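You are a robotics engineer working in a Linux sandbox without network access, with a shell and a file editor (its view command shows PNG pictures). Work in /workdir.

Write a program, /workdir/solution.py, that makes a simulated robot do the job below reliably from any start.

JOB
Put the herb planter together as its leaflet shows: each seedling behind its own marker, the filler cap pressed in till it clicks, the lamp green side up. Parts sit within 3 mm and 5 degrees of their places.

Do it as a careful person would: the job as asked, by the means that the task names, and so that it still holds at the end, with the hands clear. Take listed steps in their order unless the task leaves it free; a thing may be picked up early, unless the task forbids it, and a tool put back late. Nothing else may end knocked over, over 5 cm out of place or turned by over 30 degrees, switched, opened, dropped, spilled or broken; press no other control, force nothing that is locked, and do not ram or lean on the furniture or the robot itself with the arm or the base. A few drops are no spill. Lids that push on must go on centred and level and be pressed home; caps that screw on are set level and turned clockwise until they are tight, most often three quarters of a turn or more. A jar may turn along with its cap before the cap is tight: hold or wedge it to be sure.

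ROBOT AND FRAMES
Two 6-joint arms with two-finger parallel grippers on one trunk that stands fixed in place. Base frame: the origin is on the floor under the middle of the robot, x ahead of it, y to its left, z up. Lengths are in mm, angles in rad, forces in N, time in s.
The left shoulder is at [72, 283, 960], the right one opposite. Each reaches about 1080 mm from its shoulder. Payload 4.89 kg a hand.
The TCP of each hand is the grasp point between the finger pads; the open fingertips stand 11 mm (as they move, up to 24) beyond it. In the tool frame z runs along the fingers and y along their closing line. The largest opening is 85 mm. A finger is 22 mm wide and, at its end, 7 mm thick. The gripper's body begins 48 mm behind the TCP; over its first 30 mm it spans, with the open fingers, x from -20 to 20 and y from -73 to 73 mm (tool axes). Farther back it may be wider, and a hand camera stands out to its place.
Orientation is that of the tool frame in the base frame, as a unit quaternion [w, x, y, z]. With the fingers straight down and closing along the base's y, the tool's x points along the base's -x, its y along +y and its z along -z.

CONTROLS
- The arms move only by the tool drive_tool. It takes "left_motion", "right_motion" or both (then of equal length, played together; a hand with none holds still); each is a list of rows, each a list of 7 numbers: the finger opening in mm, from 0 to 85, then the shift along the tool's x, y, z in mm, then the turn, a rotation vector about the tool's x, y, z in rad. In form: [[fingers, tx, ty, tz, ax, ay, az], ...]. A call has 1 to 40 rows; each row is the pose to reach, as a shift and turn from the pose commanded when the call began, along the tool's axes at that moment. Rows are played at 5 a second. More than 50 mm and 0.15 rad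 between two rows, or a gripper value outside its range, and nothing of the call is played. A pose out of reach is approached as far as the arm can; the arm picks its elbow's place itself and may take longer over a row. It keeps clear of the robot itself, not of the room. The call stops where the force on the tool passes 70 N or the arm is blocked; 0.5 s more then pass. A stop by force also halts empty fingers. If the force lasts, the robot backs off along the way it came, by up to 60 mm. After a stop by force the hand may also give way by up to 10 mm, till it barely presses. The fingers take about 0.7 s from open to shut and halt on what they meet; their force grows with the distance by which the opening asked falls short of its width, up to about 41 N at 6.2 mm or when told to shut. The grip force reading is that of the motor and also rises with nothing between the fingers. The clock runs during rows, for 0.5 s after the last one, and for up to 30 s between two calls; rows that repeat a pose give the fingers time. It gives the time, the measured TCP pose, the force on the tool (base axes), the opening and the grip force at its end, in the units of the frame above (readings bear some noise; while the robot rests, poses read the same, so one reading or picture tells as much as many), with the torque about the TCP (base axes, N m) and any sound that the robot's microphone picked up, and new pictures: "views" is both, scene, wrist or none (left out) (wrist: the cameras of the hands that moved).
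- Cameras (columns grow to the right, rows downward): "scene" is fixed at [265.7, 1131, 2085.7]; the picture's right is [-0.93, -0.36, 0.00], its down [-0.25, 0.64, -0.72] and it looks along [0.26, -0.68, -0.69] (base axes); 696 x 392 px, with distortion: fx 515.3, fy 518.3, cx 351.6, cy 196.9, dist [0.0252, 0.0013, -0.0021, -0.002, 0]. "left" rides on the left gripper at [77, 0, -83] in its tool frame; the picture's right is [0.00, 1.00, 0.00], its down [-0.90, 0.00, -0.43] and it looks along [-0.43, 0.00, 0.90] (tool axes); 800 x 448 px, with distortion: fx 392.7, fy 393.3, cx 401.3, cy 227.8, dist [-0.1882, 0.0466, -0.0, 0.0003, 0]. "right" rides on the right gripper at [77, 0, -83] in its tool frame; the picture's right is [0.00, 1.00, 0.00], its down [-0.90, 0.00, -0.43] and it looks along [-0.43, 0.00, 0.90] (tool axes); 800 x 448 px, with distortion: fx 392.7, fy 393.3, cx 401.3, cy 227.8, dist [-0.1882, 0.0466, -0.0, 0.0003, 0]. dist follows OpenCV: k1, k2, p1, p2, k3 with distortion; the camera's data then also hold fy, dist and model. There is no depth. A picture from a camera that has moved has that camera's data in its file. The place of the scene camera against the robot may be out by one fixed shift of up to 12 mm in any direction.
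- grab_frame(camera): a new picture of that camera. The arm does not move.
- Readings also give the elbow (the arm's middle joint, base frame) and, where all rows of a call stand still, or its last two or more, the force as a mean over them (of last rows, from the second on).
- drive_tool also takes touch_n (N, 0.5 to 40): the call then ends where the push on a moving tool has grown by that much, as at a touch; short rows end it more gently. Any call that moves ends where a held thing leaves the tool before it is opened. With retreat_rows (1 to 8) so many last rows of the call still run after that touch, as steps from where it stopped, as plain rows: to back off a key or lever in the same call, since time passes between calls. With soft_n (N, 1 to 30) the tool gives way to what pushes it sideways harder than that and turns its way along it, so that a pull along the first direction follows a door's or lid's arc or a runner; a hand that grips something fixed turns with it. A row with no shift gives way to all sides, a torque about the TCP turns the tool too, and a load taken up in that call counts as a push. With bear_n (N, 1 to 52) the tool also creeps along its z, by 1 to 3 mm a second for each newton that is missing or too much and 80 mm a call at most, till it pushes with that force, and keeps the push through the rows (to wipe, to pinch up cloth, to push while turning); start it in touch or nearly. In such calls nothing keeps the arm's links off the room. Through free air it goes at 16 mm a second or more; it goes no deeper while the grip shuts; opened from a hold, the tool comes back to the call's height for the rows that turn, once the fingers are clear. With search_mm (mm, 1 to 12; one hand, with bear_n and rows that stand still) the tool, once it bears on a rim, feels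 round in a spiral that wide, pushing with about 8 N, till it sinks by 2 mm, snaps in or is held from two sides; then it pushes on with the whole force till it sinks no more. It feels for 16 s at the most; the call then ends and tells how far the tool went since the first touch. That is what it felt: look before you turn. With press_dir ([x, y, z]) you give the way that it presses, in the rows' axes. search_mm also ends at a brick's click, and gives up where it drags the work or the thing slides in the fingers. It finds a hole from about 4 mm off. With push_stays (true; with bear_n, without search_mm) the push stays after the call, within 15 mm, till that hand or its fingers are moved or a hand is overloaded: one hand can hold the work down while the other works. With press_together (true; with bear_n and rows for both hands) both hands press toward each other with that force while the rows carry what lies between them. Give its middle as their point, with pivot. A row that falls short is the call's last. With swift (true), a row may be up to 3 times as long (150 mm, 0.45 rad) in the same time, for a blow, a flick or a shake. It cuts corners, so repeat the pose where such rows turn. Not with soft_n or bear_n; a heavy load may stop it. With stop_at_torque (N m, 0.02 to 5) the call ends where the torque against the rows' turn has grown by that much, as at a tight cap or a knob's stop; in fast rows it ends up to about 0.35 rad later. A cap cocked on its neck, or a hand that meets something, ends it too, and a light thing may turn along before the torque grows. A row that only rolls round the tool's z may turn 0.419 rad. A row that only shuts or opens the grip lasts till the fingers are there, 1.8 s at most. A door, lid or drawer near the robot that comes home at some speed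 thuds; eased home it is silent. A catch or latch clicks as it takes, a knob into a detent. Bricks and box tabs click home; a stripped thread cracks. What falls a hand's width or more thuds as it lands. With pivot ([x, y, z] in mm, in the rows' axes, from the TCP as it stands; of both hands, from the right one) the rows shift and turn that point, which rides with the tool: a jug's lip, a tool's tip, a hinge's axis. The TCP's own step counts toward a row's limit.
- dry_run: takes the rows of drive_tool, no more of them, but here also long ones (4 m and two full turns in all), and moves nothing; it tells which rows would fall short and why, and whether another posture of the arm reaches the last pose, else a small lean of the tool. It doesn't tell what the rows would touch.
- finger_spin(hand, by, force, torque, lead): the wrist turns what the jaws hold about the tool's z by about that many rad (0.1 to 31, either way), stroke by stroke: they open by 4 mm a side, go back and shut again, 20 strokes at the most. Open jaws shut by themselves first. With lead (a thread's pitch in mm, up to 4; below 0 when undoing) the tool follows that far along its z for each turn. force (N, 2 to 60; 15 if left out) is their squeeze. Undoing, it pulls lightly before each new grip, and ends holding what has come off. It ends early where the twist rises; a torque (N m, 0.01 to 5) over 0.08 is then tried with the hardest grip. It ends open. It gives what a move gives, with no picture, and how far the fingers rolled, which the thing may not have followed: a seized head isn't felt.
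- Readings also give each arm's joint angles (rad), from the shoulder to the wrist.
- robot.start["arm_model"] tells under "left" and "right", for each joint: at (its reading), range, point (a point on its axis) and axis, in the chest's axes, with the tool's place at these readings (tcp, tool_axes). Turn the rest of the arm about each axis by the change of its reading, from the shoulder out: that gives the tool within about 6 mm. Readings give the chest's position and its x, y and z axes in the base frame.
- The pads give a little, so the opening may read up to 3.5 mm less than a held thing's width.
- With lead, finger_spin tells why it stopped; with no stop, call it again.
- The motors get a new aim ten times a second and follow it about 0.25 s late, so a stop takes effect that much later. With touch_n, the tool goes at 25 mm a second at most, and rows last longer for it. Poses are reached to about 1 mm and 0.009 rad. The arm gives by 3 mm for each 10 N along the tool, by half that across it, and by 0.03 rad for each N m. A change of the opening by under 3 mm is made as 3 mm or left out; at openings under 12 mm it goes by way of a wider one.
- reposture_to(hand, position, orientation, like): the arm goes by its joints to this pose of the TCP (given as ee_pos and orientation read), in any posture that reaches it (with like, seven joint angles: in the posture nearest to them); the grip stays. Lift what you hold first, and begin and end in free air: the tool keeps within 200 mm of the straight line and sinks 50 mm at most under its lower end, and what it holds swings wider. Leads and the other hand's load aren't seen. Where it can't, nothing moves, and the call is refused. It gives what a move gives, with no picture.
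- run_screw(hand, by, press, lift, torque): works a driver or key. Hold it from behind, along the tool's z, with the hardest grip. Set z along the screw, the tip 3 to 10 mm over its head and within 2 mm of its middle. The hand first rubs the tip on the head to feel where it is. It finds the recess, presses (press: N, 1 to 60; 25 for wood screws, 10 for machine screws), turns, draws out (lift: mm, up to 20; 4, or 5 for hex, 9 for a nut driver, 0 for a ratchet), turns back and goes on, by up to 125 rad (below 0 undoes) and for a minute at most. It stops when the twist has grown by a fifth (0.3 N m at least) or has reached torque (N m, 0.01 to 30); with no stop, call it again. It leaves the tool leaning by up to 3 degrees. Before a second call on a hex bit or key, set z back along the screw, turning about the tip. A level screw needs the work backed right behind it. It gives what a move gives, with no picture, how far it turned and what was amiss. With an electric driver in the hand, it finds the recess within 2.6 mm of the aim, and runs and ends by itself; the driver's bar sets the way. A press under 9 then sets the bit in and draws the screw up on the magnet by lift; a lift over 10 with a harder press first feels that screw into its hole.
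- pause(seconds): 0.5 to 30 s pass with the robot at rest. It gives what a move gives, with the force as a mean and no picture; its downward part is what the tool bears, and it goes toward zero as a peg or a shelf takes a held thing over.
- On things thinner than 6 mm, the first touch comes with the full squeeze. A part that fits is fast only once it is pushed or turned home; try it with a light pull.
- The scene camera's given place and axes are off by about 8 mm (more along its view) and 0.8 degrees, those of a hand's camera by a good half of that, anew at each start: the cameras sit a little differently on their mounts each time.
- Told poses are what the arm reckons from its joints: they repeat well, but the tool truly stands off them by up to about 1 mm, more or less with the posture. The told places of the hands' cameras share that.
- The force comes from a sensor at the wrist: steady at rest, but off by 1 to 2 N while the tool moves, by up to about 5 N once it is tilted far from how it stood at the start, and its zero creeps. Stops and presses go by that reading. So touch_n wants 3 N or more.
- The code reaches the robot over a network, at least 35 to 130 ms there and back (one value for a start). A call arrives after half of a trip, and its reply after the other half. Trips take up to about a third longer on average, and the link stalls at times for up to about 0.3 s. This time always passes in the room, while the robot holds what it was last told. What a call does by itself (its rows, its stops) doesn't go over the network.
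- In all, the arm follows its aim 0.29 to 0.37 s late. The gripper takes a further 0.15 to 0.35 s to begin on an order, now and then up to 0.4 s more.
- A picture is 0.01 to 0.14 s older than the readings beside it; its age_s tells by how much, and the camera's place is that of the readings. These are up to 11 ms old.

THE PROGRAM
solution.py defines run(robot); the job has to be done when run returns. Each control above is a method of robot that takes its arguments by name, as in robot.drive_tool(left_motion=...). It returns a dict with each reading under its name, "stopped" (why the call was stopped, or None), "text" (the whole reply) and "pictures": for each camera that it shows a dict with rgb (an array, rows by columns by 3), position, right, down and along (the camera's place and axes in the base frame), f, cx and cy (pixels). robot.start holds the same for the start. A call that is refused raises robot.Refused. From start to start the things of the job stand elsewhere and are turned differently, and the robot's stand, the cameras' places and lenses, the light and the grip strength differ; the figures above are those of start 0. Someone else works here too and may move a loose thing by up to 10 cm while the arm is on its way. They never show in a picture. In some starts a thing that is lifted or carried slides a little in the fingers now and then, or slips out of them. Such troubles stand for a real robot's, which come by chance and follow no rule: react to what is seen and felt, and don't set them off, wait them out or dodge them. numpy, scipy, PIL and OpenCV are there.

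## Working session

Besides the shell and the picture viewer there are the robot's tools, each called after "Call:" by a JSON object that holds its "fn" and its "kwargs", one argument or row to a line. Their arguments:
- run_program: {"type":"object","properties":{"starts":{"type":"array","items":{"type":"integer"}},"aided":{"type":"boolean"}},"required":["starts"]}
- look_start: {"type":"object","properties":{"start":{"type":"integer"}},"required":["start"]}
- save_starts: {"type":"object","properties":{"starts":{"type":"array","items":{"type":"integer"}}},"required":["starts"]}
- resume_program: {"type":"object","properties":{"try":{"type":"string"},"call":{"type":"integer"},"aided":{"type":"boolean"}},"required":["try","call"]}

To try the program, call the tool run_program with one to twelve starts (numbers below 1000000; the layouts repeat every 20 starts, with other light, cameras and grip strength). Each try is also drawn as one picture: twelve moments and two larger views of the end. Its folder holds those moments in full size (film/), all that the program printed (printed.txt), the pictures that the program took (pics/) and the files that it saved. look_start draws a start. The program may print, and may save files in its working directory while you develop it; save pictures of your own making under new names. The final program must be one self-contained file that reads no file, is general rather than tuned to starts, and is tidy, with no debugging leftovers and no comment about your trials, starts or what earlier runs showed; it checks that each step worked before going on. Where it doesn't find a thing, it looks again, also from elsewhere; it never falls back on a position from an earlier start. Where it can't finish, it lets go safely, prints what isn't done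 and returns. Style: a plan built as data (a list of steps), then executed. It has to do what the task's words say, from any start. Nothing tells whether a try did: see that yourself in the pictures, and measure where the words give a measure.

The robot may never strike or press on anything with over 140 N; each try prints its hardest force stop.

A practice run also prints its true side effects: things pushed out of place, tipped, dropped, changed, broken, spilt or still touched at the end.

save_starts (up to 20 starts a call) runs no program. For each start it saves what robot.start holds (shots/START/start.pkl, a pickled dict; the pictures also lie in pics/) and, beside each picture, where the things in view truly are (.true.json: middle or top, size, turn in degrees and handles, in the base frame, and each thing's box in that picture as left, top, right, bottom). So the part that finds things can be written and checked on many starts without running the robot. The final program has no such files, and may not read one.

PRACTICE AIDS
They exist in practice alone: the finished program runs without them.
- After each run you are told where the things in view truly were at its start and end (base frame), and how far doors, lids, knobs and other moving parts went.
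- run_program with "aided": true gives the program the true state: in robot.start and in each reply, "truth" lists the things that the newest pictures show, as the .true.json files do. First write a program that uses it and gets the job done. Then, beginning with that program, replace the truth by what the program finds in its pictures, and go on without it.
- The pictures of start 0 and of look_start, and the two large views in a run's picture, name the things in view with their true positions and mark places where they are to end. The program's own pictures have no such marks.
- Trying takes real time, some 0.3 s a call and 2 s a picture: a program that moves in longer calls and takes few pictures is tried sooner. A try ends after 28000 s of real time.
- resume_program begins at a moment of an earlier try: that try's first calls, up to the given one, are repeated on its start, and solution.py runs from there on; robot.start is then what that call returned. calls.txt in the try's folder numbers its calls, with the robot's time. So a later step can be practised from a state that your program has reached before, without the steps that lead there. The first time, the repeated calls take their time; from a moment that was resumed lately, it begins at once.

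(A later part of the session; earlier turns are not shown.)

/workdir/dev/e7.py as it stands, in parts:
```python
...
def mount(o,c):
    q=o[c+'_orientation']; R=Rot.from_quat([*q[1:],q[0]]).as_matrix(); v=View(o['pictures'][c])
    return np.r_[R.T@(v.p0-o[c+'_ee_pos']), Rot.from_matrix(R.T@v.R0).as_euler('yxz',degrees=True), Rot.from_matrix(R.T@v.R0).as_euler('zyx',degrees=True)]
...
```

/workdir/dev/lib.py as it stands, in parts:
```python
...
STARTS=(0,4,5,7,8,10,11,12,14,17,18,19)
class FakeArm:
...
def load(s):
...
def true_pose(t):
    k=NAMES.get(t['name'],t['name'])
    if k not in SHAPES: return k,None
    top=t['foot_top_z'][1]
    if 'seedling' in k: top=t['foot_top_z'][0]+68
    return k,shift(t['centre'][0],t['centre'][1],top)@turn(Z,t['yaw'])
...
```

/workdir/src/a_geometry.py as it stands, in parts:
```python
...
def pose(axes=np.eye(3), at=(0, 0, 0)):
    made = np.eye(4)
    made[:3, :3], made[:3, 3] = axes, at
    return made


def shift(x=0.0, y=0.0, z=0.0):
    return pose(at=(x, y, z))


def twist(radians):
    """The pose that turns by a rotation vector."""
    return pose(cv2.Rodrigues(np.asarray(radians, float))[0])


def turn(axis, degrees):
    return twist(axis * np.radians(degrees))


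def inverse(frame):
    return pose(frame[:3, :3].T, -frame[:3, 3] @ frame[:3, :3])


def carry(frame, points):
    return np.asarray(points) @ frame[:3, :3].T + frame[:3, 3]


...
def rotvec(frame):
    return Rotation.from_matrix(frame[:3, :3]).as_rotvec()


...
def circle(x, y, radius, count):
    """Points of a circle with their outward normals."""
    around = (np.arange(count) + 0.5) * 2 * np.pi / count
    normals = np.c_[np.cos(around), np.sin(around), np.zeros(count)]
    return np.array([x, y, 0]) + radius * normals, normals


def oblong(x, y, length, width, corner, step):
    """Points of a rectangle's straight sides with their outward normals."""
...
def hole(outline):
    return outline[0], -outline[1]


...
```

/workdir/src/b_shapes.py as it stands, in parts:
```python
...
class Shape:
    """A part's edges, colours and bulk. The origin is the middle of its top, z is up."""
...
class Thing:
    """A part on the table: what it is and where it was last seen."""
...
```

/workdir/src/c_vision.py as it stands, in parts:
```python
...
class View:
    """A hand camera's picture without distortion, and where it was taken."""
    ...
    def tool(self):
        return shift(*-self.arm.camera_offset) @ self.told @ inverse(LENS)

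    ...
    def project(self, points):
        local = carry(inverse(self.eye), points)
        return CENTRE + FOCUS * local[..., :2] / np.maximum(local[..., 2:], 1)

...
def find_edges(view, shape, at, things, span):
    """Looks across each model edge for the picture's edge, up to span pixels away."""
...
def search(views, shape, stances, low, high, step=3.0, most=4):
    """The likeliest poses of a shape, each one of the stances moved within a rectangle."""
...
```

View /workdir/v/t1.png

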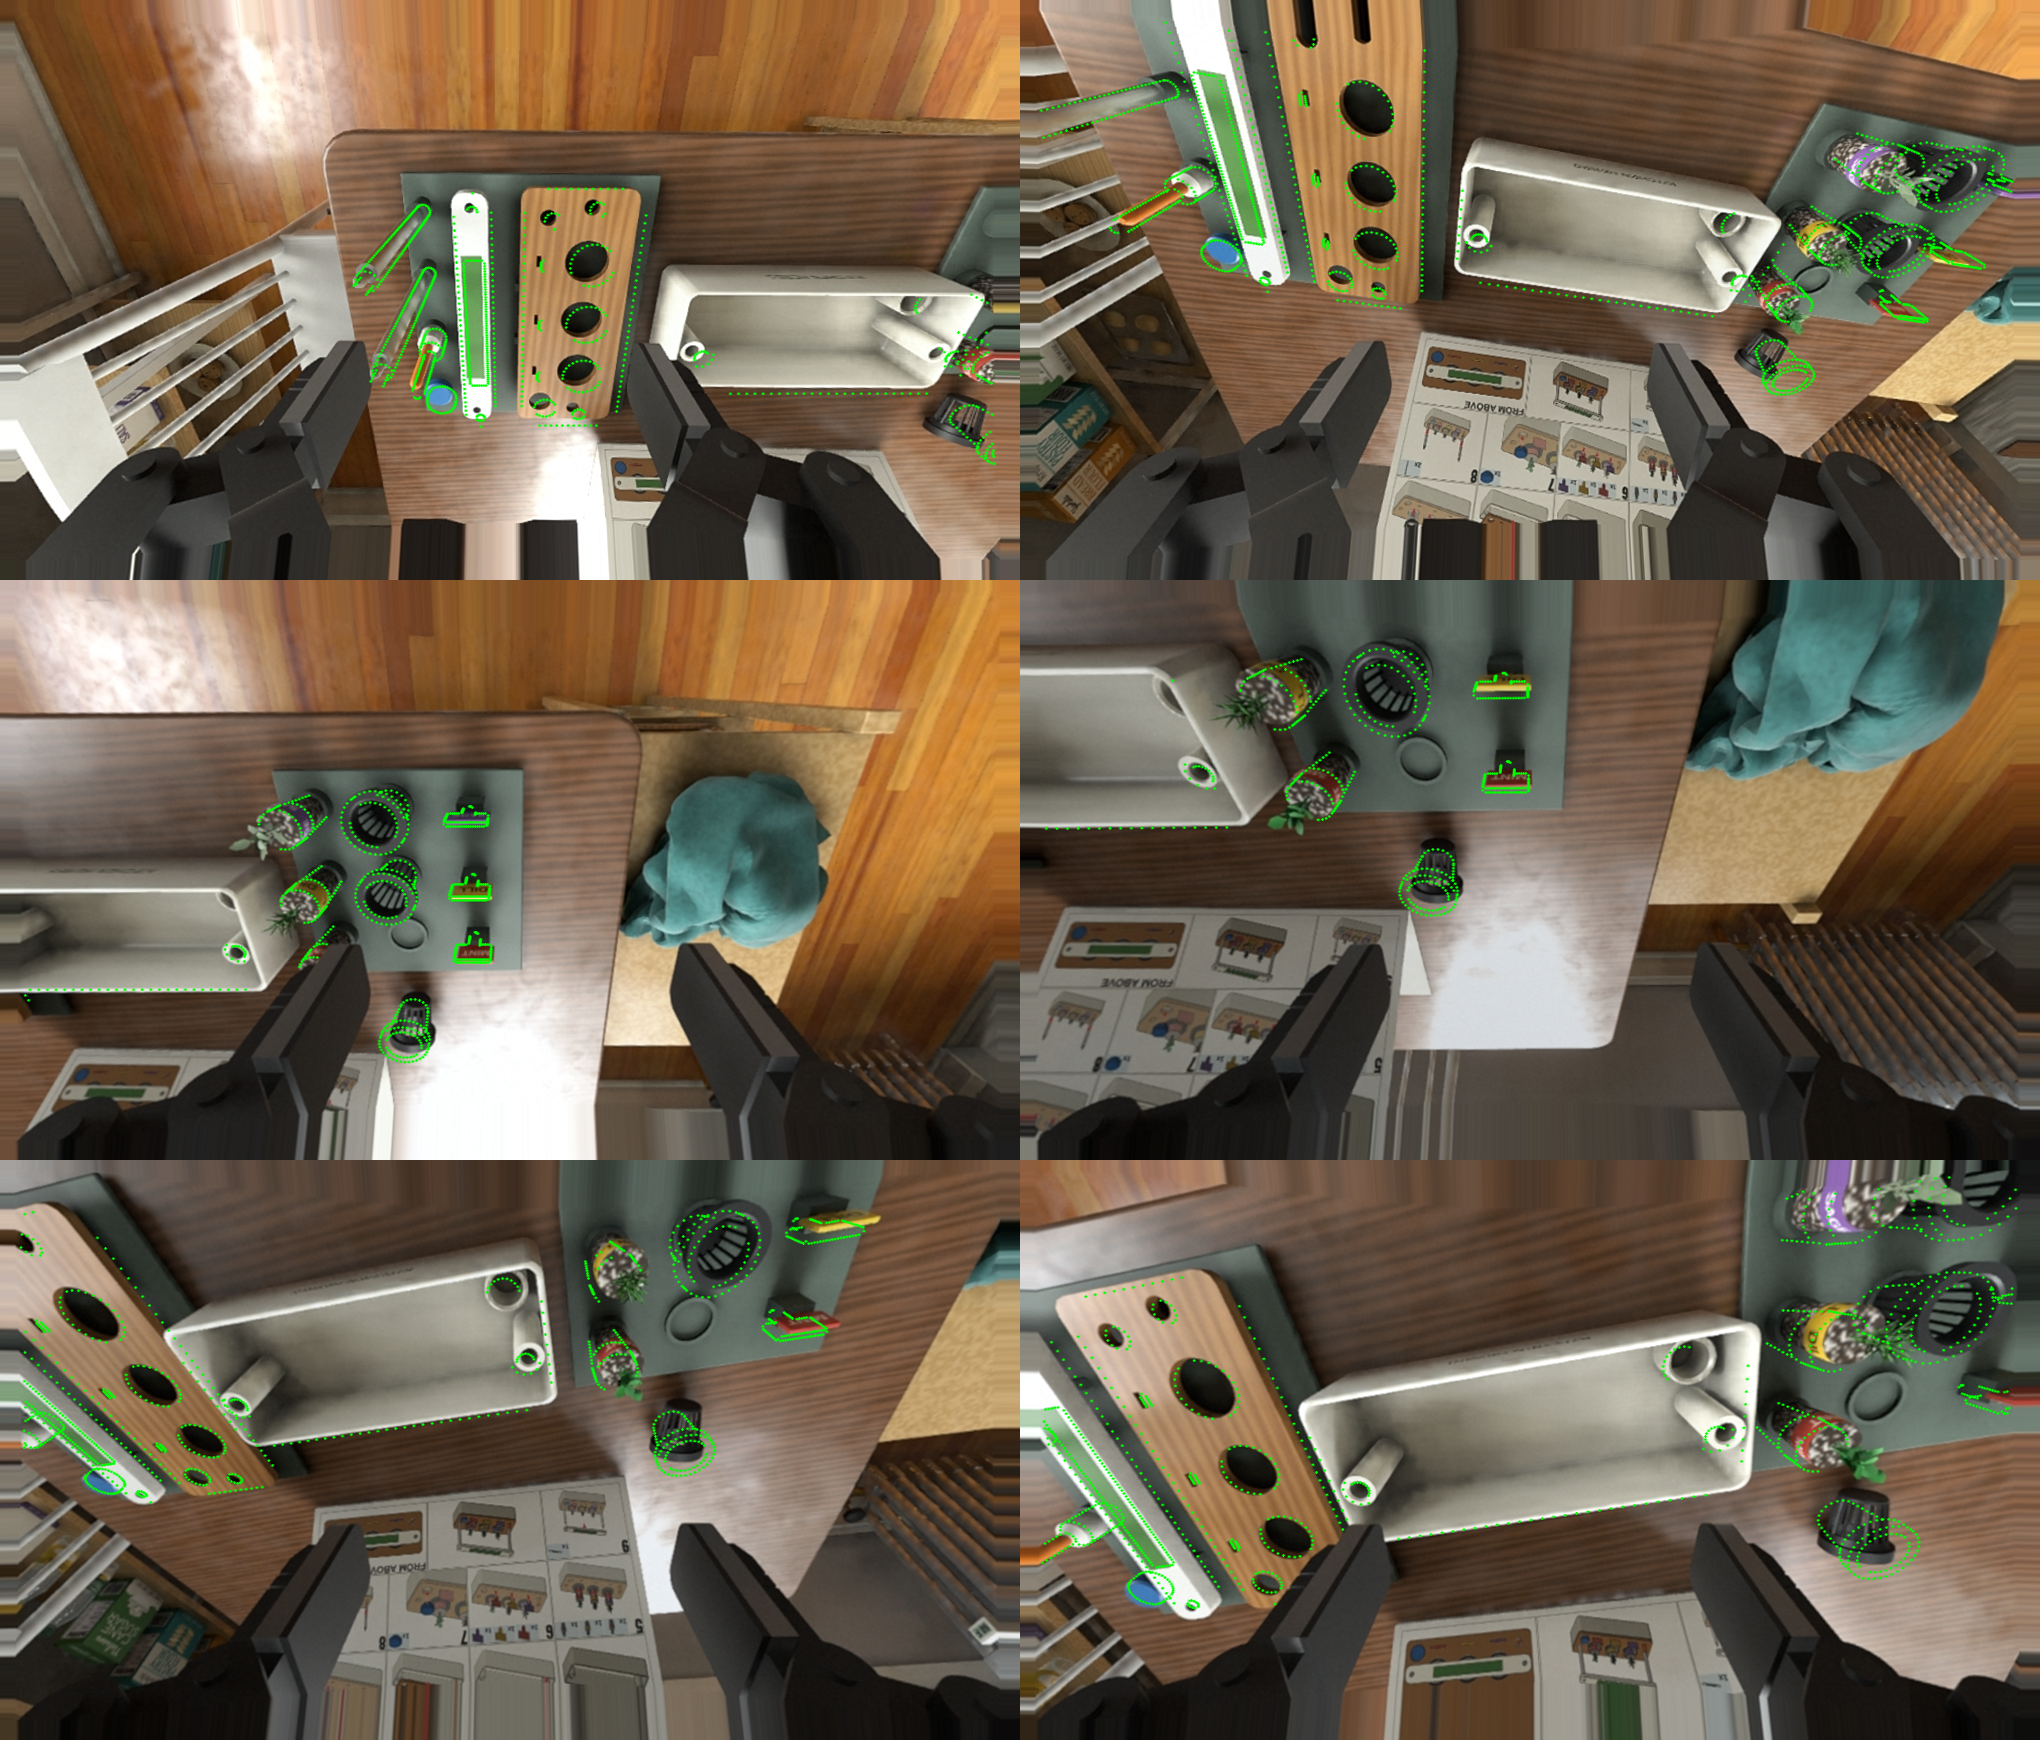

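```bash
cd /workdir/dev; cat > t2.py <<'EOF'
from lib import *
np.set_printoptions(precision=2,suppress=True,linewidth=160)
def err(at,tp):
    return np.r_[at[:3,3]-tp[:3,3], np.degrees(rotvec(at@inverse(tp)))]
mounts={}
for s in STARTS:
    arms,views,truth=load(s)
    T={}
    for t in truth:
        k,p=true_pose(t); T.setdefault(k,[]).append(p)
    for kind,sv,cv,z,y0,side in (('deck',[0,1],[0,1,2,3,4,5],780,0,'right'),('trough',[6,7,8],[7,8,9,10,11],825,-90,'left')):
        t0=time.time()
        st=[shift(0,0,z)@turn(Z,y0+a) for a in range(-12,13,4)]
        hits=search([views[i] for i in sv],SHAPES[kind],st,(650,-480),(950,350),step=6,most=3)
        t1=time.time()
        fits=[fit([views[i] for i in sv],SHAPES[kind],h,(1,1,3,8,8,8),reach=10) for h in hits]
        best=max(fits,key=lambda f:f.edges)
        t2=time.time()
        f=fit([views[i] for i in cv],SHAPES[kind],best.at,(1,1,3,8,8,8),reach=12,calibrate=True)
        f=fit([views[i] for i in cv],SHAPES[kind],f.at,(1,1,3,8,8,8),reach=3,calibrate=True)
        m=arms[side].mount
        print(s,kind,'%.1f %.1f %.1f s'%(t1-t0,t2-t1,time.time()-t2),np.array([g.edges for g in fits]),'->','%.2f %.2f'%(f.edges,f.colours),err(f.at,T[kind][0]),np.degrees(rotvec(m)),m[:3,3])
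        mounts[s,side]=m
pickle.dump(mounts,open('mounts.pkl','wb'))
EOF
python3 t2.py
```

```text
0 deck 0.9 0.2 0.4 s [0.9  0.23 0.24] -> 0.96 0.98 [-0.07  0.2  -0.56 -0.03  0.04 -0.02] [-0.19  0.07 -0.46] [ 3.89  4.   -9.88]
0 trough 1.0 0.2 0.3 s [0.61 0.39 0.32] -> 0.88 0.91 [ 0.27 -0.22 -2.57  0.03  0.33 -0.09] [ 0.17 -0.19  0.34] [-2.31  1.54 10.26]
4 deck 0.7 0.2 0.3 s [0.95 0.34 0.19] -> 0.98 0.95 [ 0.35  0.29 -0.3  -0.05 -0.02 -0.05] [ 0.32  0.21 -0.02] [-1.22 -1.23 -5.09]
4 trough 0.9 0.2 0.3 s [0.57 0.35 0.23] -> 0.85 0.97 [0.78 0.26 1.58 0.01 0.34 0.11] [ 0.19 -0.61  0.46] [-1.07  1.8   4.94]
5 deck 0.8 0.1 0.3 s [0.85 0.62 0.17] -> 0.98 0.99 [ 0.29  0.29 -0.69  0.08  0.14 -0.09] [ 0.64  0.   -0.19] [ 5.38 -2.71  5.15]
5 trough 0.9 0.2 0.3 s [0.43 0.22 0.19] -> 0.86 0.88 [ 0.65 -0.11 -1.07  0.02  0.57  0.01] [-0.31  0.2  -0.42] [-7.96  0.39  6.88]
7 deck 0.9 0.2 0.4 s [0.94 0.34 0.32] -> 0.95 0.98 [ 0.16  0.12 -0.4  -0.03  0.12 -0.03] [ 0.13  0.07 -0.14] [-0.8   3.69 -4.39]
7 trough 1.0 0.2 0.3 s [0.85 0.45 0.34] -> 0.88 0.94 [ 0.47 -0.58  0.56  0.01  0.25  0.06] [ 0.09  0.19 -0.13] [ 0.97 -0.04 -7.38]
8 deck 0.8 0.2 0.4 s [0.92 0.22 0.27] -> 0.97 1.00 [ 0.49 -0.68 -0.66 -0.11 -0.05 -0.11] [0.09 0.17 0.02] [-1.35 -3.59  4.08]
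8 trough 0.9 0.2 0.3 s [0.63 0.31 0.38] -> 0.87 0.88 [ 0.38 -0.63 -1.29 -0.2   0.15 -0.17] [ 0.09  0.06 -0.12] [-2.63 -2.75 -4.28]
10 deck 0.7 0.2 0.4 s [0.89 0.24 0.32] -> 0.96 0.96 [ 0.62 -0.19  0.15 -0.   -0.01 -0.01] [ 0.18  0.05 -0.34] [ 3.15  1.14 -1.5 ]
10 trough 0.9 0.1 0.2 s [0.51 0.42 0.39] -> 0.87 0.90 [-1.96 -0.22  2.38 -0.1   0.34 -0.12] [0.27 0.03 0.38] [  1.85  -1.34 -15.68]
11 deck 0.9 0.2 0.4 s [0.89 0.19 0.33] -> 0.95 0.98 [ 0.22  0.11 -1.52  0.1   0.03  0.04] [-0.36 -0.01 -0.27] [ 7.32 -2.49 -2.33]
11 trough 1.1 0.2 0.3 s [0.67 0.33 0.25] -> 0.90 0.97 [0.64 0.   2.3  0.02 0.5  0.09] [ 0.2  -0.02  0.02] [ 4.05  2.46 -8.73]
12 deck 0.8 0.2 0.4 s [0.78 0.32 0.24] -> 0.98 0.99 [-0.47 -0.22 -1.12 -0.05  0.18  0.06] [0.38 0.24 0.32] [ 1.31 -4.41 -4.44]
12 trough 0.7 0.2 0.3 s [0.8  0.39 0.46] -> 0.86 0.66 [ 0.43  0.19 -2.83  0.08  0.61 -0.03] [-0.1   0.14 -0.2 ] [ 3.68 -1.91  3.84]
14 deck 0.8 0.1 0.3 s [0.78 0.2  0.29] -> 0.97 1.00 [ 0.02  1.25 -0.28  0.1   0.09  0.07] [ 0.08  0.21 -0.04] [  2.86   1.09 -10.  ]
14 trough 0.9 0.2 0.3 s [0.62 0.27 0.31] -> 0.86 0.93 [ 0.42 -0.49 -2.21  0.1   0.51 -0.09] [ 0.43 -0.2  -0.17] [-3.28  2.24  1.52]
17 deck 0.8 0.1 0.4 s [0.8  0.27 0.17] -> 0.97 0.97 [ 0.16 -0.57 -0.   -0.14  0.1  -0.09] [-0.24 -0.63 -0.5 ] [ 5.15 -3.32 -1.52]
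17 trough 1.1 0.2 0.3 s [0.56 0.27 0.25] -> 0.86 0.92 [ 0.33 -0.21 -1.93 -0.04  0.41 -0.13] [ 0.22  0.36 -0.08] [-2.88  1.18 12.32]
18 deck 0.9 0.2 0.4 s [0.8  0.33 0.22] -> 0.97 0.97 [-0.04  0.08 -0.25  0.01  0.05  0.08] [-0.36  0.38  0.25] [-1.8  -0.6  -2.13]
18 trough 1.0 0.2 0.3 s [0.8  0.44 0.28] -> 0.89 0.95 [0.45 0.18 0.42 0.14 0.62 0.15] [ 0.25  0.4  -0.09] [-1.1   2.64 -7.48]
19 deck 0.8 0.1 0.3 s [0.72 0.21 0.28] -> 0.96 1.00 [ 0.15  0.34 -0.48  0.01  0.16 -0.04] [ 0.14  0.17 -0.23] [-1.37  2.02  6.78]
19 trough 1.0 0.2 0.3 s [0.78 0.38 0.19] -> 0.89 0.94 [ 0.35  0.34 -1.95  0.19  0.57  0.04] [-0.05  0.43  0.32] [-3.28  2.78 -4.95]
```

```bash
cd /workdir/dev; cat > t3.py <<'EOF'
from lib import *
np.set_printoptions(precision=2,suppress=True,linewidth=160)
mounts=pickle.load(open('mounts.pkl','rb'))
s=18
arms,views,truth=load(s)
for k in arms: arms[k].mount=mounts[s,k]
T={}
for t in truth:
    k,p=true_pose(t); T.setdefault(k,[]).append(p)
tr=T['trough'][0]
out=[]
for i in (9,10,11):
    v=views[i]
    a,b=np.meshgrid(np.arange(-170,170,0.2),np.arange(75,-75,-0.2))
    P=carry(tr,np.stack([a,b,0*a],-1))
    uv=v.project(P).astype(np.float32)
    im=cv2.remap(v.rgb[:,:,::-1],uv,None,cv2.INTER_CUBIC)
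    for x in (-150,150,-146,146): cv2.line(im,(int((x+170)*5),300),(int((x+170)*5),450),(0,0,255),1)
    for y in (-60,60,56,-56): cv2.line(im,(700,int((75-y)*5)),(1000,int((75-y)*5)),(0,0,255),1)
    for x in (-131,131):
        for r in (7.3,12): cv2.circle(im,(int((x+170)*5),int((75-12)*5)),int(r*5),(0,0,255),1)
    out.append(im)
cv2.imwrite('/workdir/v/t3.png',np.vstack(out[:2]))
EOF
python3 t3.py
```

```text
(no output)
```

View /workdir/v/t3.png

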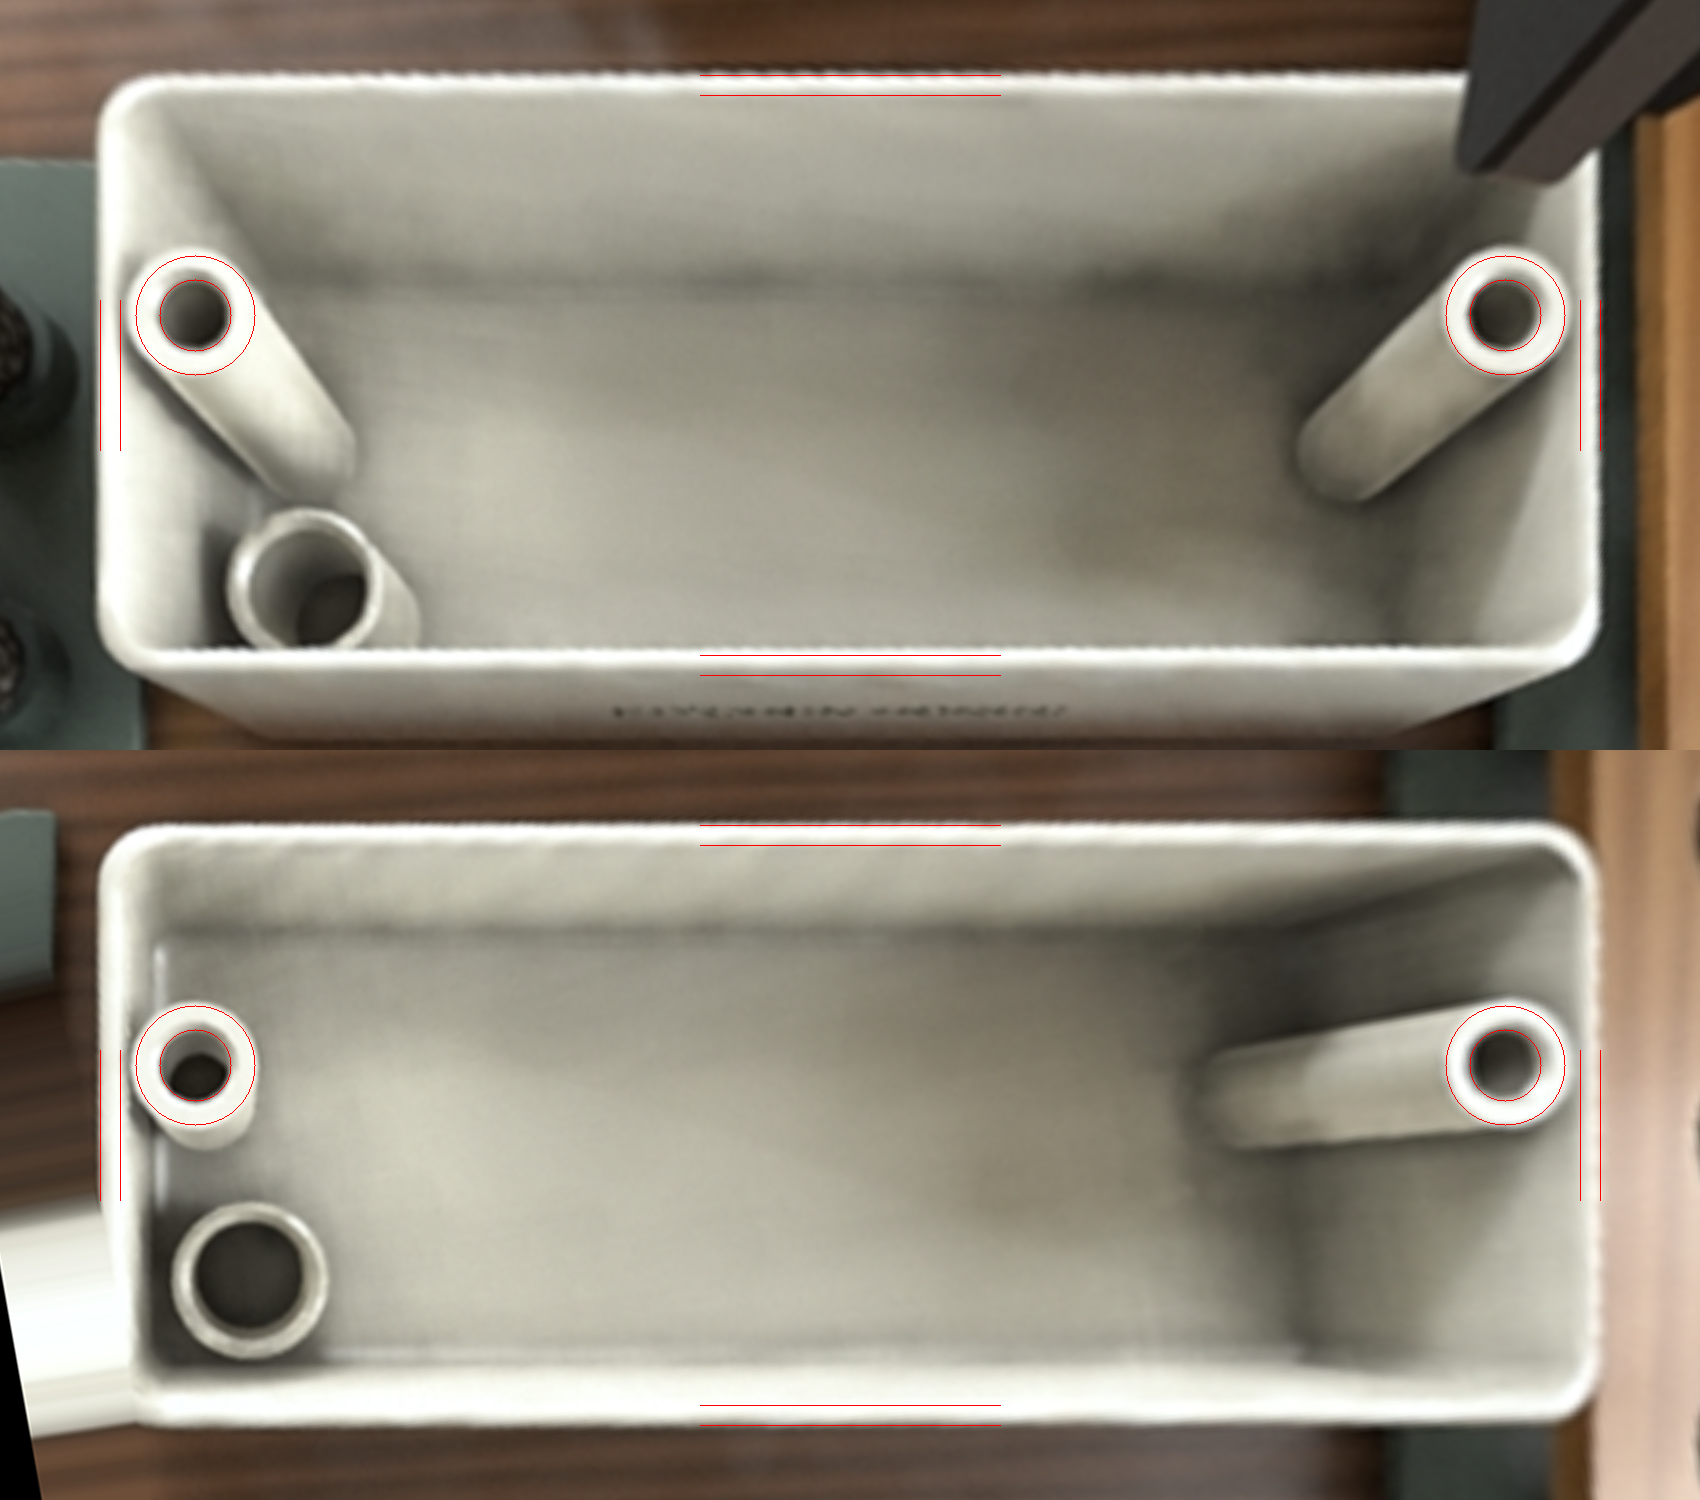

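```bash
cd /workdir/dev; cat > refine.py <<'EOF'
from lib import *
np.set_printoptions(precision=2,suppress=True,linewidth=160)
def rows_for(view,shape,at,others,span=2.5):
    it=Thing.__new__(Thing); it.shape=shape; it.at=at
    p,n,tg,w,c=find_edges(view,shape,at,[it,*others],span)
    eye=view.eye; seen=carry(inverse(eye),p)
    miss=dot(view.project(p)-tg,n)
    pull=np.c_[n,-dot(n,seen[:,:2])/seen[:,2]]*FOCUS/seen[:,2:]
    bp=pull@eye[:3,:3].T
    return dict(p=p,loc=carry(inverse(at),p),miss=miss,w=w*c,bp=bp,lp=bp@at[:3,:3],mount=np.c_[-np.cross(seen,pull),-pull])
EOF
cat > t4.py <<'EOF'
from refine import *
mounts=pickle.load(open('mounts.pkl','rb'))
def trough_shape2(P):
    shape = Shape(75, [0])
    shape.rim(oblong(0, 0, P['L'], P['W'], 16, 9), P['z'], weight=0, fall=1)
    shape.rim(hole(oblong(0, 0, P['Li'], P['Wi'], 16, 9)), P['z'], weight=0, fall=1)
    for side in (-1, 1):
        shape.rim(hole(circle(side * P['sx'], P['sy'], P['sr'], 20)), P['sz'], weight=0, fall=1)
        shape.rim(circle(side * P['sx'], P['sy'], P['sR'], 12), P['sz'], weight=0, fall=1)
    shape.rim(hole(circle(P['fx'],P['fy'], P['fr'], 24)), P['fz'], weight=0, fall=1)
    shape.rim(circle(P['fx'],P['fy'], P['fR'], 24), P['fz'], weight=0, fall=1)
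    shape.solids=SHAPES['trough'].solids
    return shape
P=dict(L=300,W=120,Li=292,Wi=112,z=0,sx=131,sy=12,sr=7.3,sR=12.8,sz=0,fx=-120,fy=-32,fr=13.8,fR=17,fz=-35.5)
free=['L','W','Li','Wi','sx','sy','sr','sR','sz','fx','fy','fr','fR','fz','z']
data=[]
for s in STARTS:
    arms,views,truth=load(s)
    T={}
    for t in truth:
        k,p=true_pose(t)
        if p is not None: T.setdefault(k,[]).append(p)
    for side,idx in (('right',range(0,6)),('left',range(7,12))):
        arms[side].mount=mounts[s,side]
        data.append(dict(s=s,arm=arms[side],views=[views[i] for i in idx],T=T,off=np.zeros(3),things=[Thing(k,p) for k in T for p in T[k] if k not in('leaflet',)]))
for it in range(7):
    span=[5,4,3,2.5,2,2,2][it]
    sh=trough_shape2(P); D={k:(trough_shape2({**P,k:P[k]+1}).creases[:,:3]-sh.creases[:,:3]) for k in free}
    n=len(free)+9*len(data); A=np.zeros((n,n)); b=np.zeros(n); res=[]
    for j,d in enumerate(data):
        for v in d['views']:
            for kind,shape in (('trough',sh),('deck',SHAPES['deck'])):
                r=rows_for(v,shape,shift(*d['off'])@d['T'][kind][0],[t for t in d['things'] if t.kind!=kind],span)
                if not len(r['p']): continue
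                J=np.zeros((len(r['p']),n))
                if kind=='trough':
                    ii=np.linalg.norm(r['loc'][:,None]-sh.creases[None,:,:3],axis=2).argmin(1)
                    for q,k in enumerate(free): J[:,q]=dot(r['lp'],D[k][ii])
                    res.append(r['miss'][r['w']>0.5])
                o=len(free)+9*j; J[:,o:o+6]=r['mount']; J[:,o+6:o+9]=r['bp']
                w=r['w']/(1+(r['miss']/(0.2*span))**2)
                A+=J.T@(J*w[:,None]); b+=J.T@(w*r['miss'])
        o=len(free)+9*j+6; A[o:o+3,o:o+3]+=np.eye(3)*2; b[o:o+3]+=2*d['off']
    x=-np.linalg.solve(A+1e-3*np.eye(n),b)
    for q,k in enumerate(free): P[k]+=x[q]
    for j,d in enumerate(data):
        o=len(free)+9*j; d['arm'].mount=d['arm'].mount@shift(*x[o+3:o+6])@twist(x[o:o+3]); d['off']+=x[o+6:o+9]
    print(it,np.median(abs(np.concatenate(res))).round(3),{k:round(float(P[k]),2) for k in free})
for d in data:
    print(d['s'],d['arm'].side,d['off'],d['arm'].mount[:3,3],d['arm'].camera_offset)
    mounts[d['s'],d['arm'].side]=d['arm'].mount
pickle.dump(mounts,open('mounts2.pkl','wb'))
EOF
python3 t4.py
```

```text
Traceback (most recent call last):
  File "/workdir/dev/t4.py", line 28, in <module>
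    sh=trough_shape2(P); D={k:(trough_shape2({**P,k:P[k]+1}).creases[:,:3]-sh.creases[:,:3]) for k in free}
                               ~~~~~~~~~~~~~~~~~~~~~~~~~~~~~~~~~~~~~~~~~~~^~~~~~~~~~~~~~~~~
ValueError: operands could not be broadcast together with shapes (262,3) (260,3) 
```

```bash
cd /workdir/dev; sed -i 's/P\[k\]+1}).creases\[:,:3\]-sh.creases\[:,:3\]) for/P[k]+1e-4}).creases[:,:3]-sh.creases[:,:3])*1e4 for/' t4.py; python3 t4.py
```

```text
0 0.84 {'L': 300.15, 'W': 119.86, 'Li': 290.58, 'Wi': 110.45, 'sx': 131.02, 'sy': 11.98, 'sr': 7.17, 'sR': 12.78, 'sz': -0.54, 'fx': -119.9, 'fy': -32.08, 'fr': 13.93, 'fR': 17.61, 'fz': -35.44, 'z': -0.83}
1 0.207 {'L': 300.15, 'W': 119.84, 'Li': 290.5, 'Wi': 110.32, 'sx': 131.01, 'sy': 11.97, 'sr': 7.18, 'sR': 12.81, 'sz': -0.62, 'fx': -119.94, 'fy': -32.07, 'fr': 14.05, 'fR': 17.67, 'fz': -35.45, 'z': -0.87}
2 0.186 {'L': 300.19, 'W': 119.86, 'Li': 290.49, 'Wi': 110.31, 'sx': 131.02, 'sy': 11.97, 'sr': 7.18, 'sR': 12.82, 'sz': -0.66, 'fx': -119.98, 'fy': -32.07, 'fr': 14.1, 'fR': 17.68, 'fz': -35.48, 'z': -0.89}
3 0.183 {'L': 300.21, 'W': 119.87, 'Li': 290.48, 'Wi': 110.31, 'sx': 131.02, 'sy': 11.98, 'sr': 7.19, 'sR': 12.83, 'sz': -0.67, 'fx': -120.01, 'fy': -32.07, 'fr': 14.12, 'fR': 17.69, 'fz': -35.51, 'z': -0.91}
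4 0.184 {'L': 300.23, 'W': 119.88, 'Li': 290.48, 'Wi': 110.31, 'sx': 131.03, 'sy': 11.98, 'sr': 7.19, 'sR': 12.83, 'sz': -0.69, 'fx': -120.03, 'fy': -32.07, 'fr': 14.14, 'fR': 17.69, 'fz': -35.53, 'z': -0.92}
5 0.182 {'L': 300.23, 'W': 119.88, 'Li': 290.48, 'Wi': 110.31, 'sx': 131.03, 'sy': 11.98, 'sr': 7.19, 'sR': 12.83, 'sz': -0.69, 'fx': -120.04, 'fy': -32.07, 'fr': 14.15, 'fR': 17.69, 'fz': -35.54, 'z': -0.92}
6 0.182 {'L': 300.23, 'W': 119.89, 'Li': 290.47, 'Wi': 110.31, 'sx': 131.03, 'sy': 11.98, 'sr': 7.19, 'sR': 12.83, 'sz': -0.69, 'fx': -120.05, 'fy': -32.07, 'fr': 14.15, 'fR': 17.69, 'fz': -35.54, 'z': -0.93}
0 right [-0.09  0.18 -0.3 ] [  3.66   4.25 -10.15] [ 0.24 -0.39  0.26]
0 left [ 0.1  -0.16 -0.53] [-2.37  1.58  9.  ] [-0.32 -0.02 -0.27]
4 right [ 0.25  0.23 -0.23] [-1.58 -0.73 -5.34] [-0.12  0.76  0.44]
4 left [0.7  0.29 0.02] [-0.15  0.36  6.9 ] [ 0.22 -0.32 -0.3 ]
5 right [ 0.22  0.26 -0.08] [ 5.26 -2.91  4.58] [ 0.52 -0.34  0.39]
5 left [ 0.33 -0.12 -0.14] [-7.54 -0.3   6.63] [-0.65 -0.02 -0.42]
7 right [ 0.11  0.09 -0.01] [-0.96  3.73 -4.8 ] [-0.63 -0.1   0.47]
7 left [ 0.43 -0.48  0.6 ] [ 1.21 -0.57 -6.87] [ 0.34  0.67 -0.34]
8 right [ 0.5  -0.65 -0.5 ] [-1.81 -3.25  3.98] [-0.4  -0.31  0.5 ]
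8 left [ 0.4  -0.79 -0.09] [-3.07 -2.23 -4.5 ] [ 0.3   0.16 -0.15]
10 right [ 0.61 -0.21  0.16] [ 3.29  1.2  -1.42] [-0.56 -0.41  0.4 ]
10 left [-1.98 -0.32  2.5 ] [  1.83  -1.54 -15.19] [ 2.35  0.24 -4.07]
11 right [ 0.17  0.1  -0.99] [ 7.69 -2.22 -2.73] [0.25 0.5  0.49]
11 left [0.49 0.05 0.89] [ 5.06  1.23 -7.17] [ 0.1  -0.32 -0.2 ]
12 right [-0.52 -0.22 -0.59] [ 1.47 -4.71 -4.98] [0.17 0.5  0.23]
12 left [ 0.09  0.2  -0.54] [ 4.2  -2.2   2.52] [-0.03 -0.4  -0.31]
14 right [-0.03  1.19  0.01] [  3.29   1.   -10.3 ] [-0.15 -0.39  0.37]
14 left [ 0.17 -0.45 -0.25] [-2.84  1.61  0.32] [-0.44  0.41 -0.53]
17 right [ 0.12 -0.55  0.25] [ 5.   -3.35 -1.78] [-0.37  0.39  0.41]
17 left [ 0.15 -0.28 -0.54] [-2.96  1.19 11.75] [ 0.27 -0.04 -0.22]
18 right [-0.08  0.06 -0.26] [-1.51 -0.57 -2.13] [0.07 0.46 0.55]
18 left [0.13 0.27 0.08] [-0.09  1.11 -6.7 ] [ 0.14 -0.39 -0.26]
19 right [0.09 0.31 0.  ] [-1.67  2.08  6.27] [-0.54  0.34  0.37]
19 left [ 0.04  0.46 -0.41] [-2.36  2.15 -5.85] [ 0.26  0.02 -0.26]
```

```bash
cd /workdir/dev; cat > t5.py <<'EOF'
from lib import *
np.set_printoptions(precision=2,suppress=True,linewidth=160)
for s in (10,11):
    L=pickle.load(open(f'/workdir/runs/006_start{s}/log.pkl','rb'))
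    for o in L:
        side=list(o['pictures'])[0]; v=View(o['pictures'][side],FakeArm(side))
        d=(v.told@inverse(LENS))[:3,3]-o[side+'_ee_pos']
        print(s,side,d,o['stopped'],o['pictures'][side]['age_s'],[k for k in o if 'reach' in k], o[side+'_contact_force'], o[side+'_ee_pos'])
for s in range(20):
    o=pickle.load(open(f'/workdir/shots/{s}/start.pkl','rb'))
    print(s,[ (View(o['pictures'][side],FakeArm(side)).told@inverse(LENS))[:3,3]-o[side+'_ee_pos'] for side in ('left','right')],[round(o['pictures'][side]['f']) for side in ('left','right')], o['chest position'])
EOF
python3 t5.py
```

```text
10 right [-0.58 -0.45  0.41] None 0.025 [] [-0.3, 0.4, 0.1] [640.5, -330.2, 1079.4]
10 right [-0.64 -0.25  0.44] None 0.037 [] [-0.5, 0.0, -0.1] [699.4, -99.4, 1079.7]
10 right [-0.56 -0.59  0.41] None 0.037 [] [0.1, 0.6, 0.1] [721.9, -255.8, 1004.7]
10 right [-0.38 -0.43  0.65] None 0.046 [] [0.0, 0.4, 0.1] [765.9, -320.0, 1003.5]
10 right [-0.69 -0.35  0.35] None 0.034 [] [-0.1, 0.3, 0.0] [766.4, -189.7, 1004.1]
10 right [-0.51 -0.37  0.13] None 0.053 [] [0.3, 0.3, -0.4] [619.5, -255.0, 994.4]
10 left [ 2.3   0.32 -4.57] None 0.027 [] [-0.4, 0.7, 0.3] [640.7, 400.5, 1058.9]
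10 left [ 3.47  0.6  -3.84] None 0.051 [] [-1.0, 0.6, 0.7] [759.8, 379.6, 1040.7]
10 left [ 3.08 -0.19 -4.02] None 0.029 [] [-0.5, 0.6, 0.5] [739.5, 130.0, 1060.3]
10 left [ 1.93 -0.1  -4.55] None 0.054 [] [-0.1, 0.9, 0.2] [746.5, 8.0, 994.8]
10 left [ 0.46 -1.62 -4.47] None 0.053 [] [-0.1, 0.2, 0.4] [783.3, 42.5, 995.0]
10 left [ 1.04  2.02 -4.81] None 0.041 [] [0.4, 0.5, 0.6] [761.5, -33.2, 994.2]
10 left [ 4.2   0.66 -2.25] None 0.024 [] [-0.2, 0.5, 0.4] [857.0, 0.3, 1003.7]
11 right [0.26 0.42 0.65] None 0.119 [] [0.0, -0.2, 0.2] [640.4, -330.3, 1080.1]
11 right [0.11 0.31 0.56] None 0.131 [] [-0.4, -0.7, -0.2] [699.6, -99.3, 1080.1]
11 right [0.21 0.79 0.68] None 0.133 [] [0.1, -0.3, 0.1] [720.6, -255.2, 1003.3]
11 right [0.48 0.44 0.51] None 0.139 [] [-0.3, -0.3, 0.2] [765.7, -319.6, 1003.9]
11 right [0.16 0.35 0.29] None 0.13 [] [0.1, -0.4, 0.0] [766.5, -190.7, 1003.5]
11 right [0.3  0.68 0.27] None 0.113 [] [-1.0, -1.1, 0.6] [619.4, -254.2, 994.6]
11 left [-0.02 -0.34 -0.33] None 0.136 [] [0.2, -0.3, -0.2] [640.5, 400.7, 1059.1]
11 left [ 0.04 -0.6  -0.25] None 0.114 [] [0.4, -0.9, -0.1] [759.3, 380.1, 1040.2]
11 left [ 0.26 -0.38  0.07] None 0.128 [] [0.1, -0.3, 0.6] [739.5, 129.7, 1060.6]
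11 left [ 0.15 -0.17 -0.24] None 0.139 [] [0.0, -0.2, -0.5] [746.8, 8.1, 994.9]
11 left [-0.11 -0.37 -0.19] None 0.112 [] [-0.3, -0.3, -0.4] [783.0, 42.4, 994.8]
11 left [ 0.09 -0.05 -0.13] None 0.125 [] [0.3, 0.2, -0.5] [762.3, -33.3, 994.3]
11 left [ 0.32 -0.36 -0.31] None 0.114 [] [0.2, -1.4, -0.3] [856.4, -0.0, 1004.0]
0 [array([-0.5 , -0.22, -0.4 ]), array([ 0.3 , -0.25,  0.1 ])] [393, 393] [-0.1, 0.1, 959.9]
1 [array([-0.63,  0.24, -0.43]), array([ 0.21, -0.36,  0.51])] [393, 393] [-0.1, -0.0, 960.1]
2 [array([ 0.24, -0.08, -0.47]), array([-0.06,  0.68,  0.33])] [393, 393] [0.0, -0.1, 960.0]
3 [array([ 0.1 , -0.64, -0.71]), array([0.41, 0.46, 0.21])] [393, 393] [-0.2, 0.1, 960.0]
4 [array([ 0.34, -0.29, -0.76]), array([-0.02,  0.8 ,  0.48])] [393, 393] [-0.1, 0.0, 960.1]
5 [array([-0.47, -0.01, -0.38]), array([ 0.62, -0.5 ,  0.21])] [393, 393] [0.0, 0.0, 959.9]
6 [array([-0.42, -0.5 , -0.23]), array([-0.85,  0.08, -0.16])] [393, 393] [0.1, 0.2, 960.0]
7 [array([ 0.3 ,  0.67, -0.41]), array([-0.76, -0.06,  0.33])] [393, 393] [0.0, 0.1, 960.0]
8 [array([ 0.03,  0.37, -0.28]), array([-0.49, -0.37,  0.2 ])] [393, 393] [0.1, 0.1, 960.1]
9 [array([-0.35, -0.16, -0.46]), array([ 0.5 , -0.16,  0.6 ])] [393, 393] [-0.0, 0.0, 959.9]
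10 [array([ 2.01,  0.53, -4.6 ]), array([-0.46, -0.26,  0.53])] [393, 393] [-0.0, -0.1, 960.0]
11 [array([ 0.2 , -0.63, -0.21]), array([0.16, 0.  , 0.45])] [393, 393] [-0.0, 0.0, 960.3]
12 [array([-0.16, -0.7 , -0.45]), array([0.1 , 0.22, 0.41])] [393, 393] [-0.0, 0.2, 959.9]
13 [array([-0.04, -0.32, -0.23]), array([0.24, 0.58, 0.33])] [393, 393] [0.1, -0.1, 959.8]
14 [array([-0.47,  0.54,  0.03]), array([-0.05, -0.3 ,  0.35])] [393, 393] [0.0, -0.1, 959.9]
15 [array([-0.14,  0.37, -0.43]), array([-0.56, -0.2 ,  0.44])] [393, 393] [0.1, -0.2, 959.9]
16 [array([-0.59,  0.28, -0.09]), array([-0.09, -0.22,  0.12])] [393, 393] [0.0, -0.0, 959.9]
17 [array([ 0.64, -0.19, -0.26]), array([-0.35,  0.38,  0.35])] [393, 393] [0.0, 0.1, 959.9]
18 [array([ 0.36, -0.58, -0.43]), array([0.  , 0.36, 0.5 ])] [393, 393] [0.0, -0.1, 959.9]
19 [array([ 0.14,  0.09, -0.56]), array([-0.56,  0.41,  0.15])] [393, 393] [0.0, -0.1, 960.0]
```

```bash
cd /workdir/dev; cat > t6.py <<'EOF'
from refine import *
mounts=pickle.load(open('mounts2.pkl','rb'))
for s in STARTS:
    L=pickle.load(open(f'/workdir/runs/006_start{s}/log.pkl','rb'))
    out=[]
    for mode in (0,1,2):
        arms,views,truth=load(s); arms['right'].mount=mounts[s,'right']
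        if mode:
            for v,o in zip(views,L):
                a=v.arm; d=(v.tool[:3,3]-o[a.side+'_ee_pos'])
                v.told=shift(*(-d*(1 if mode==1 else 0.5)))@v.told
        T={}
        for t in truth:
            k,p=true_pose(t); T.setdefault(k,[]).append(p)
        f=fit(views[:6],SHAPES['deck'],T['deck'][0],(1,1,3,8,8,8),reach=3,calibrate=True)
        r=[rows_for(v,SHAPES['deck'],f.at,[]) for v in views[:6]]
        out.append(np.mean(np.concatenate([np.minimum(abs(x['miss'][x['w']>0.5]),1) for x in r])))
    dq={'left':[],'right':[]}
    for v,o in zip(views,L):
        q=o[v.arm.side+'_orientation']; R=pose(Rotation.from_quat([q[1],q[2],q[3],q[0]]).as_matrix())
        dq[v.arm.side].append(np.degrees(rotvec(inverse(R)@v.tool)))
    print(s,np.round(out,3),[ (np.mean(d,0),np.std(d,0)) for d in dq.values()])
EOF
python3 t6.py | sed 's/array//g'
```

```text
0 [0.18 0.15 0.17] [(([ 0.04, -0.01,  0.01]), ([0.05, 0.05, 0.04])), (([ 0.04,  0.01, -0.  ]), ([0.04, 0.02, 0.02]))]
4 [0.14 0.15 0.15] [(([-0.  ,  0.02, -0.02]), ([0.04, 0.05, 0.03])), (([0.03, 0.04, 0.  ]), ([0.05, 0.04, 0.04]))]
5 [0.18 0.15 0.15] [(([-0.03, -0.02,  0.13]), ([0.03, 0.09, 0.03])), (([-0.04, -0.01,  0.08]), ([0.04, 0.06, 0.04]))]
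7 [0.23 0.21 0.22] [(([-0.02, -0.04,  0.02]), ([0.03, 0.02, 0.04])), (([ 0.01, -0.06, -0.01]), ([0.05, 0.05, 0.06]))]
8 [0.16 0.17 0.16] [(([ 0.1 , -0.07,  0.03]), ([0.04, 0.07, 0.04])), (([ 0.06, -0.09,  0.04]), ([0.03, 0.06, 0.04]))]
10 [0.17 0.18 0.17] [(([ 0.01, -0.03,  0.01]), ([0.03, 0.05, 0.03])), (([ 0.02, -0.02, -0.01]), ([0.05, 0.05, 0.05]))]
11 [0.2  0.24 0.21] [(([-0.  , -0.04,  0.02]), ([0.03, 0.02, 0.05])), (([-0.  , -0.06,  0.03]), ([0.05, 0.06, 0.03]))]
12 [0.17 0.17 0.17] [(([ 0.05,  0.  , -0.02]), ([0.03, 0.06, 0.04])), (([ 0.03,  0.04, -0.05]), ([0.04, 0.06, 0.03]))]
14 [0.19 0.16 0.17] [(([-0.06,  0.02,  0.06]), ([0.06, 0.07, 0.03])), (([-0.07,  0.03,  0.06]), ([0.05, 0.05, 0.02]))]
17 [0.17 0.17 0.17] [(([ 0.06, -0.03,  0.  ]), ([0.03, 0.03, 0.04])), (([ 0.04, -0.02,  0.01]), ([0.05, 0.07, 0.03]))]
18 [0.17 0.17 0.17] [(([0.01, 0.  , 0.03]), ([0.07, 0.03, 0.04])), (([ 0.01, -0.01,  0.05]), ([0.08, 0.03, 0.03]))]
19 [0.22 0.23 0.22] [(([-0.02,  0.02,  0.08]), ([0.05, 0.08, 0.03])), (([-0.04,  0.03,  0.07]), ([0.04, 0.03, 0.04]))]
```

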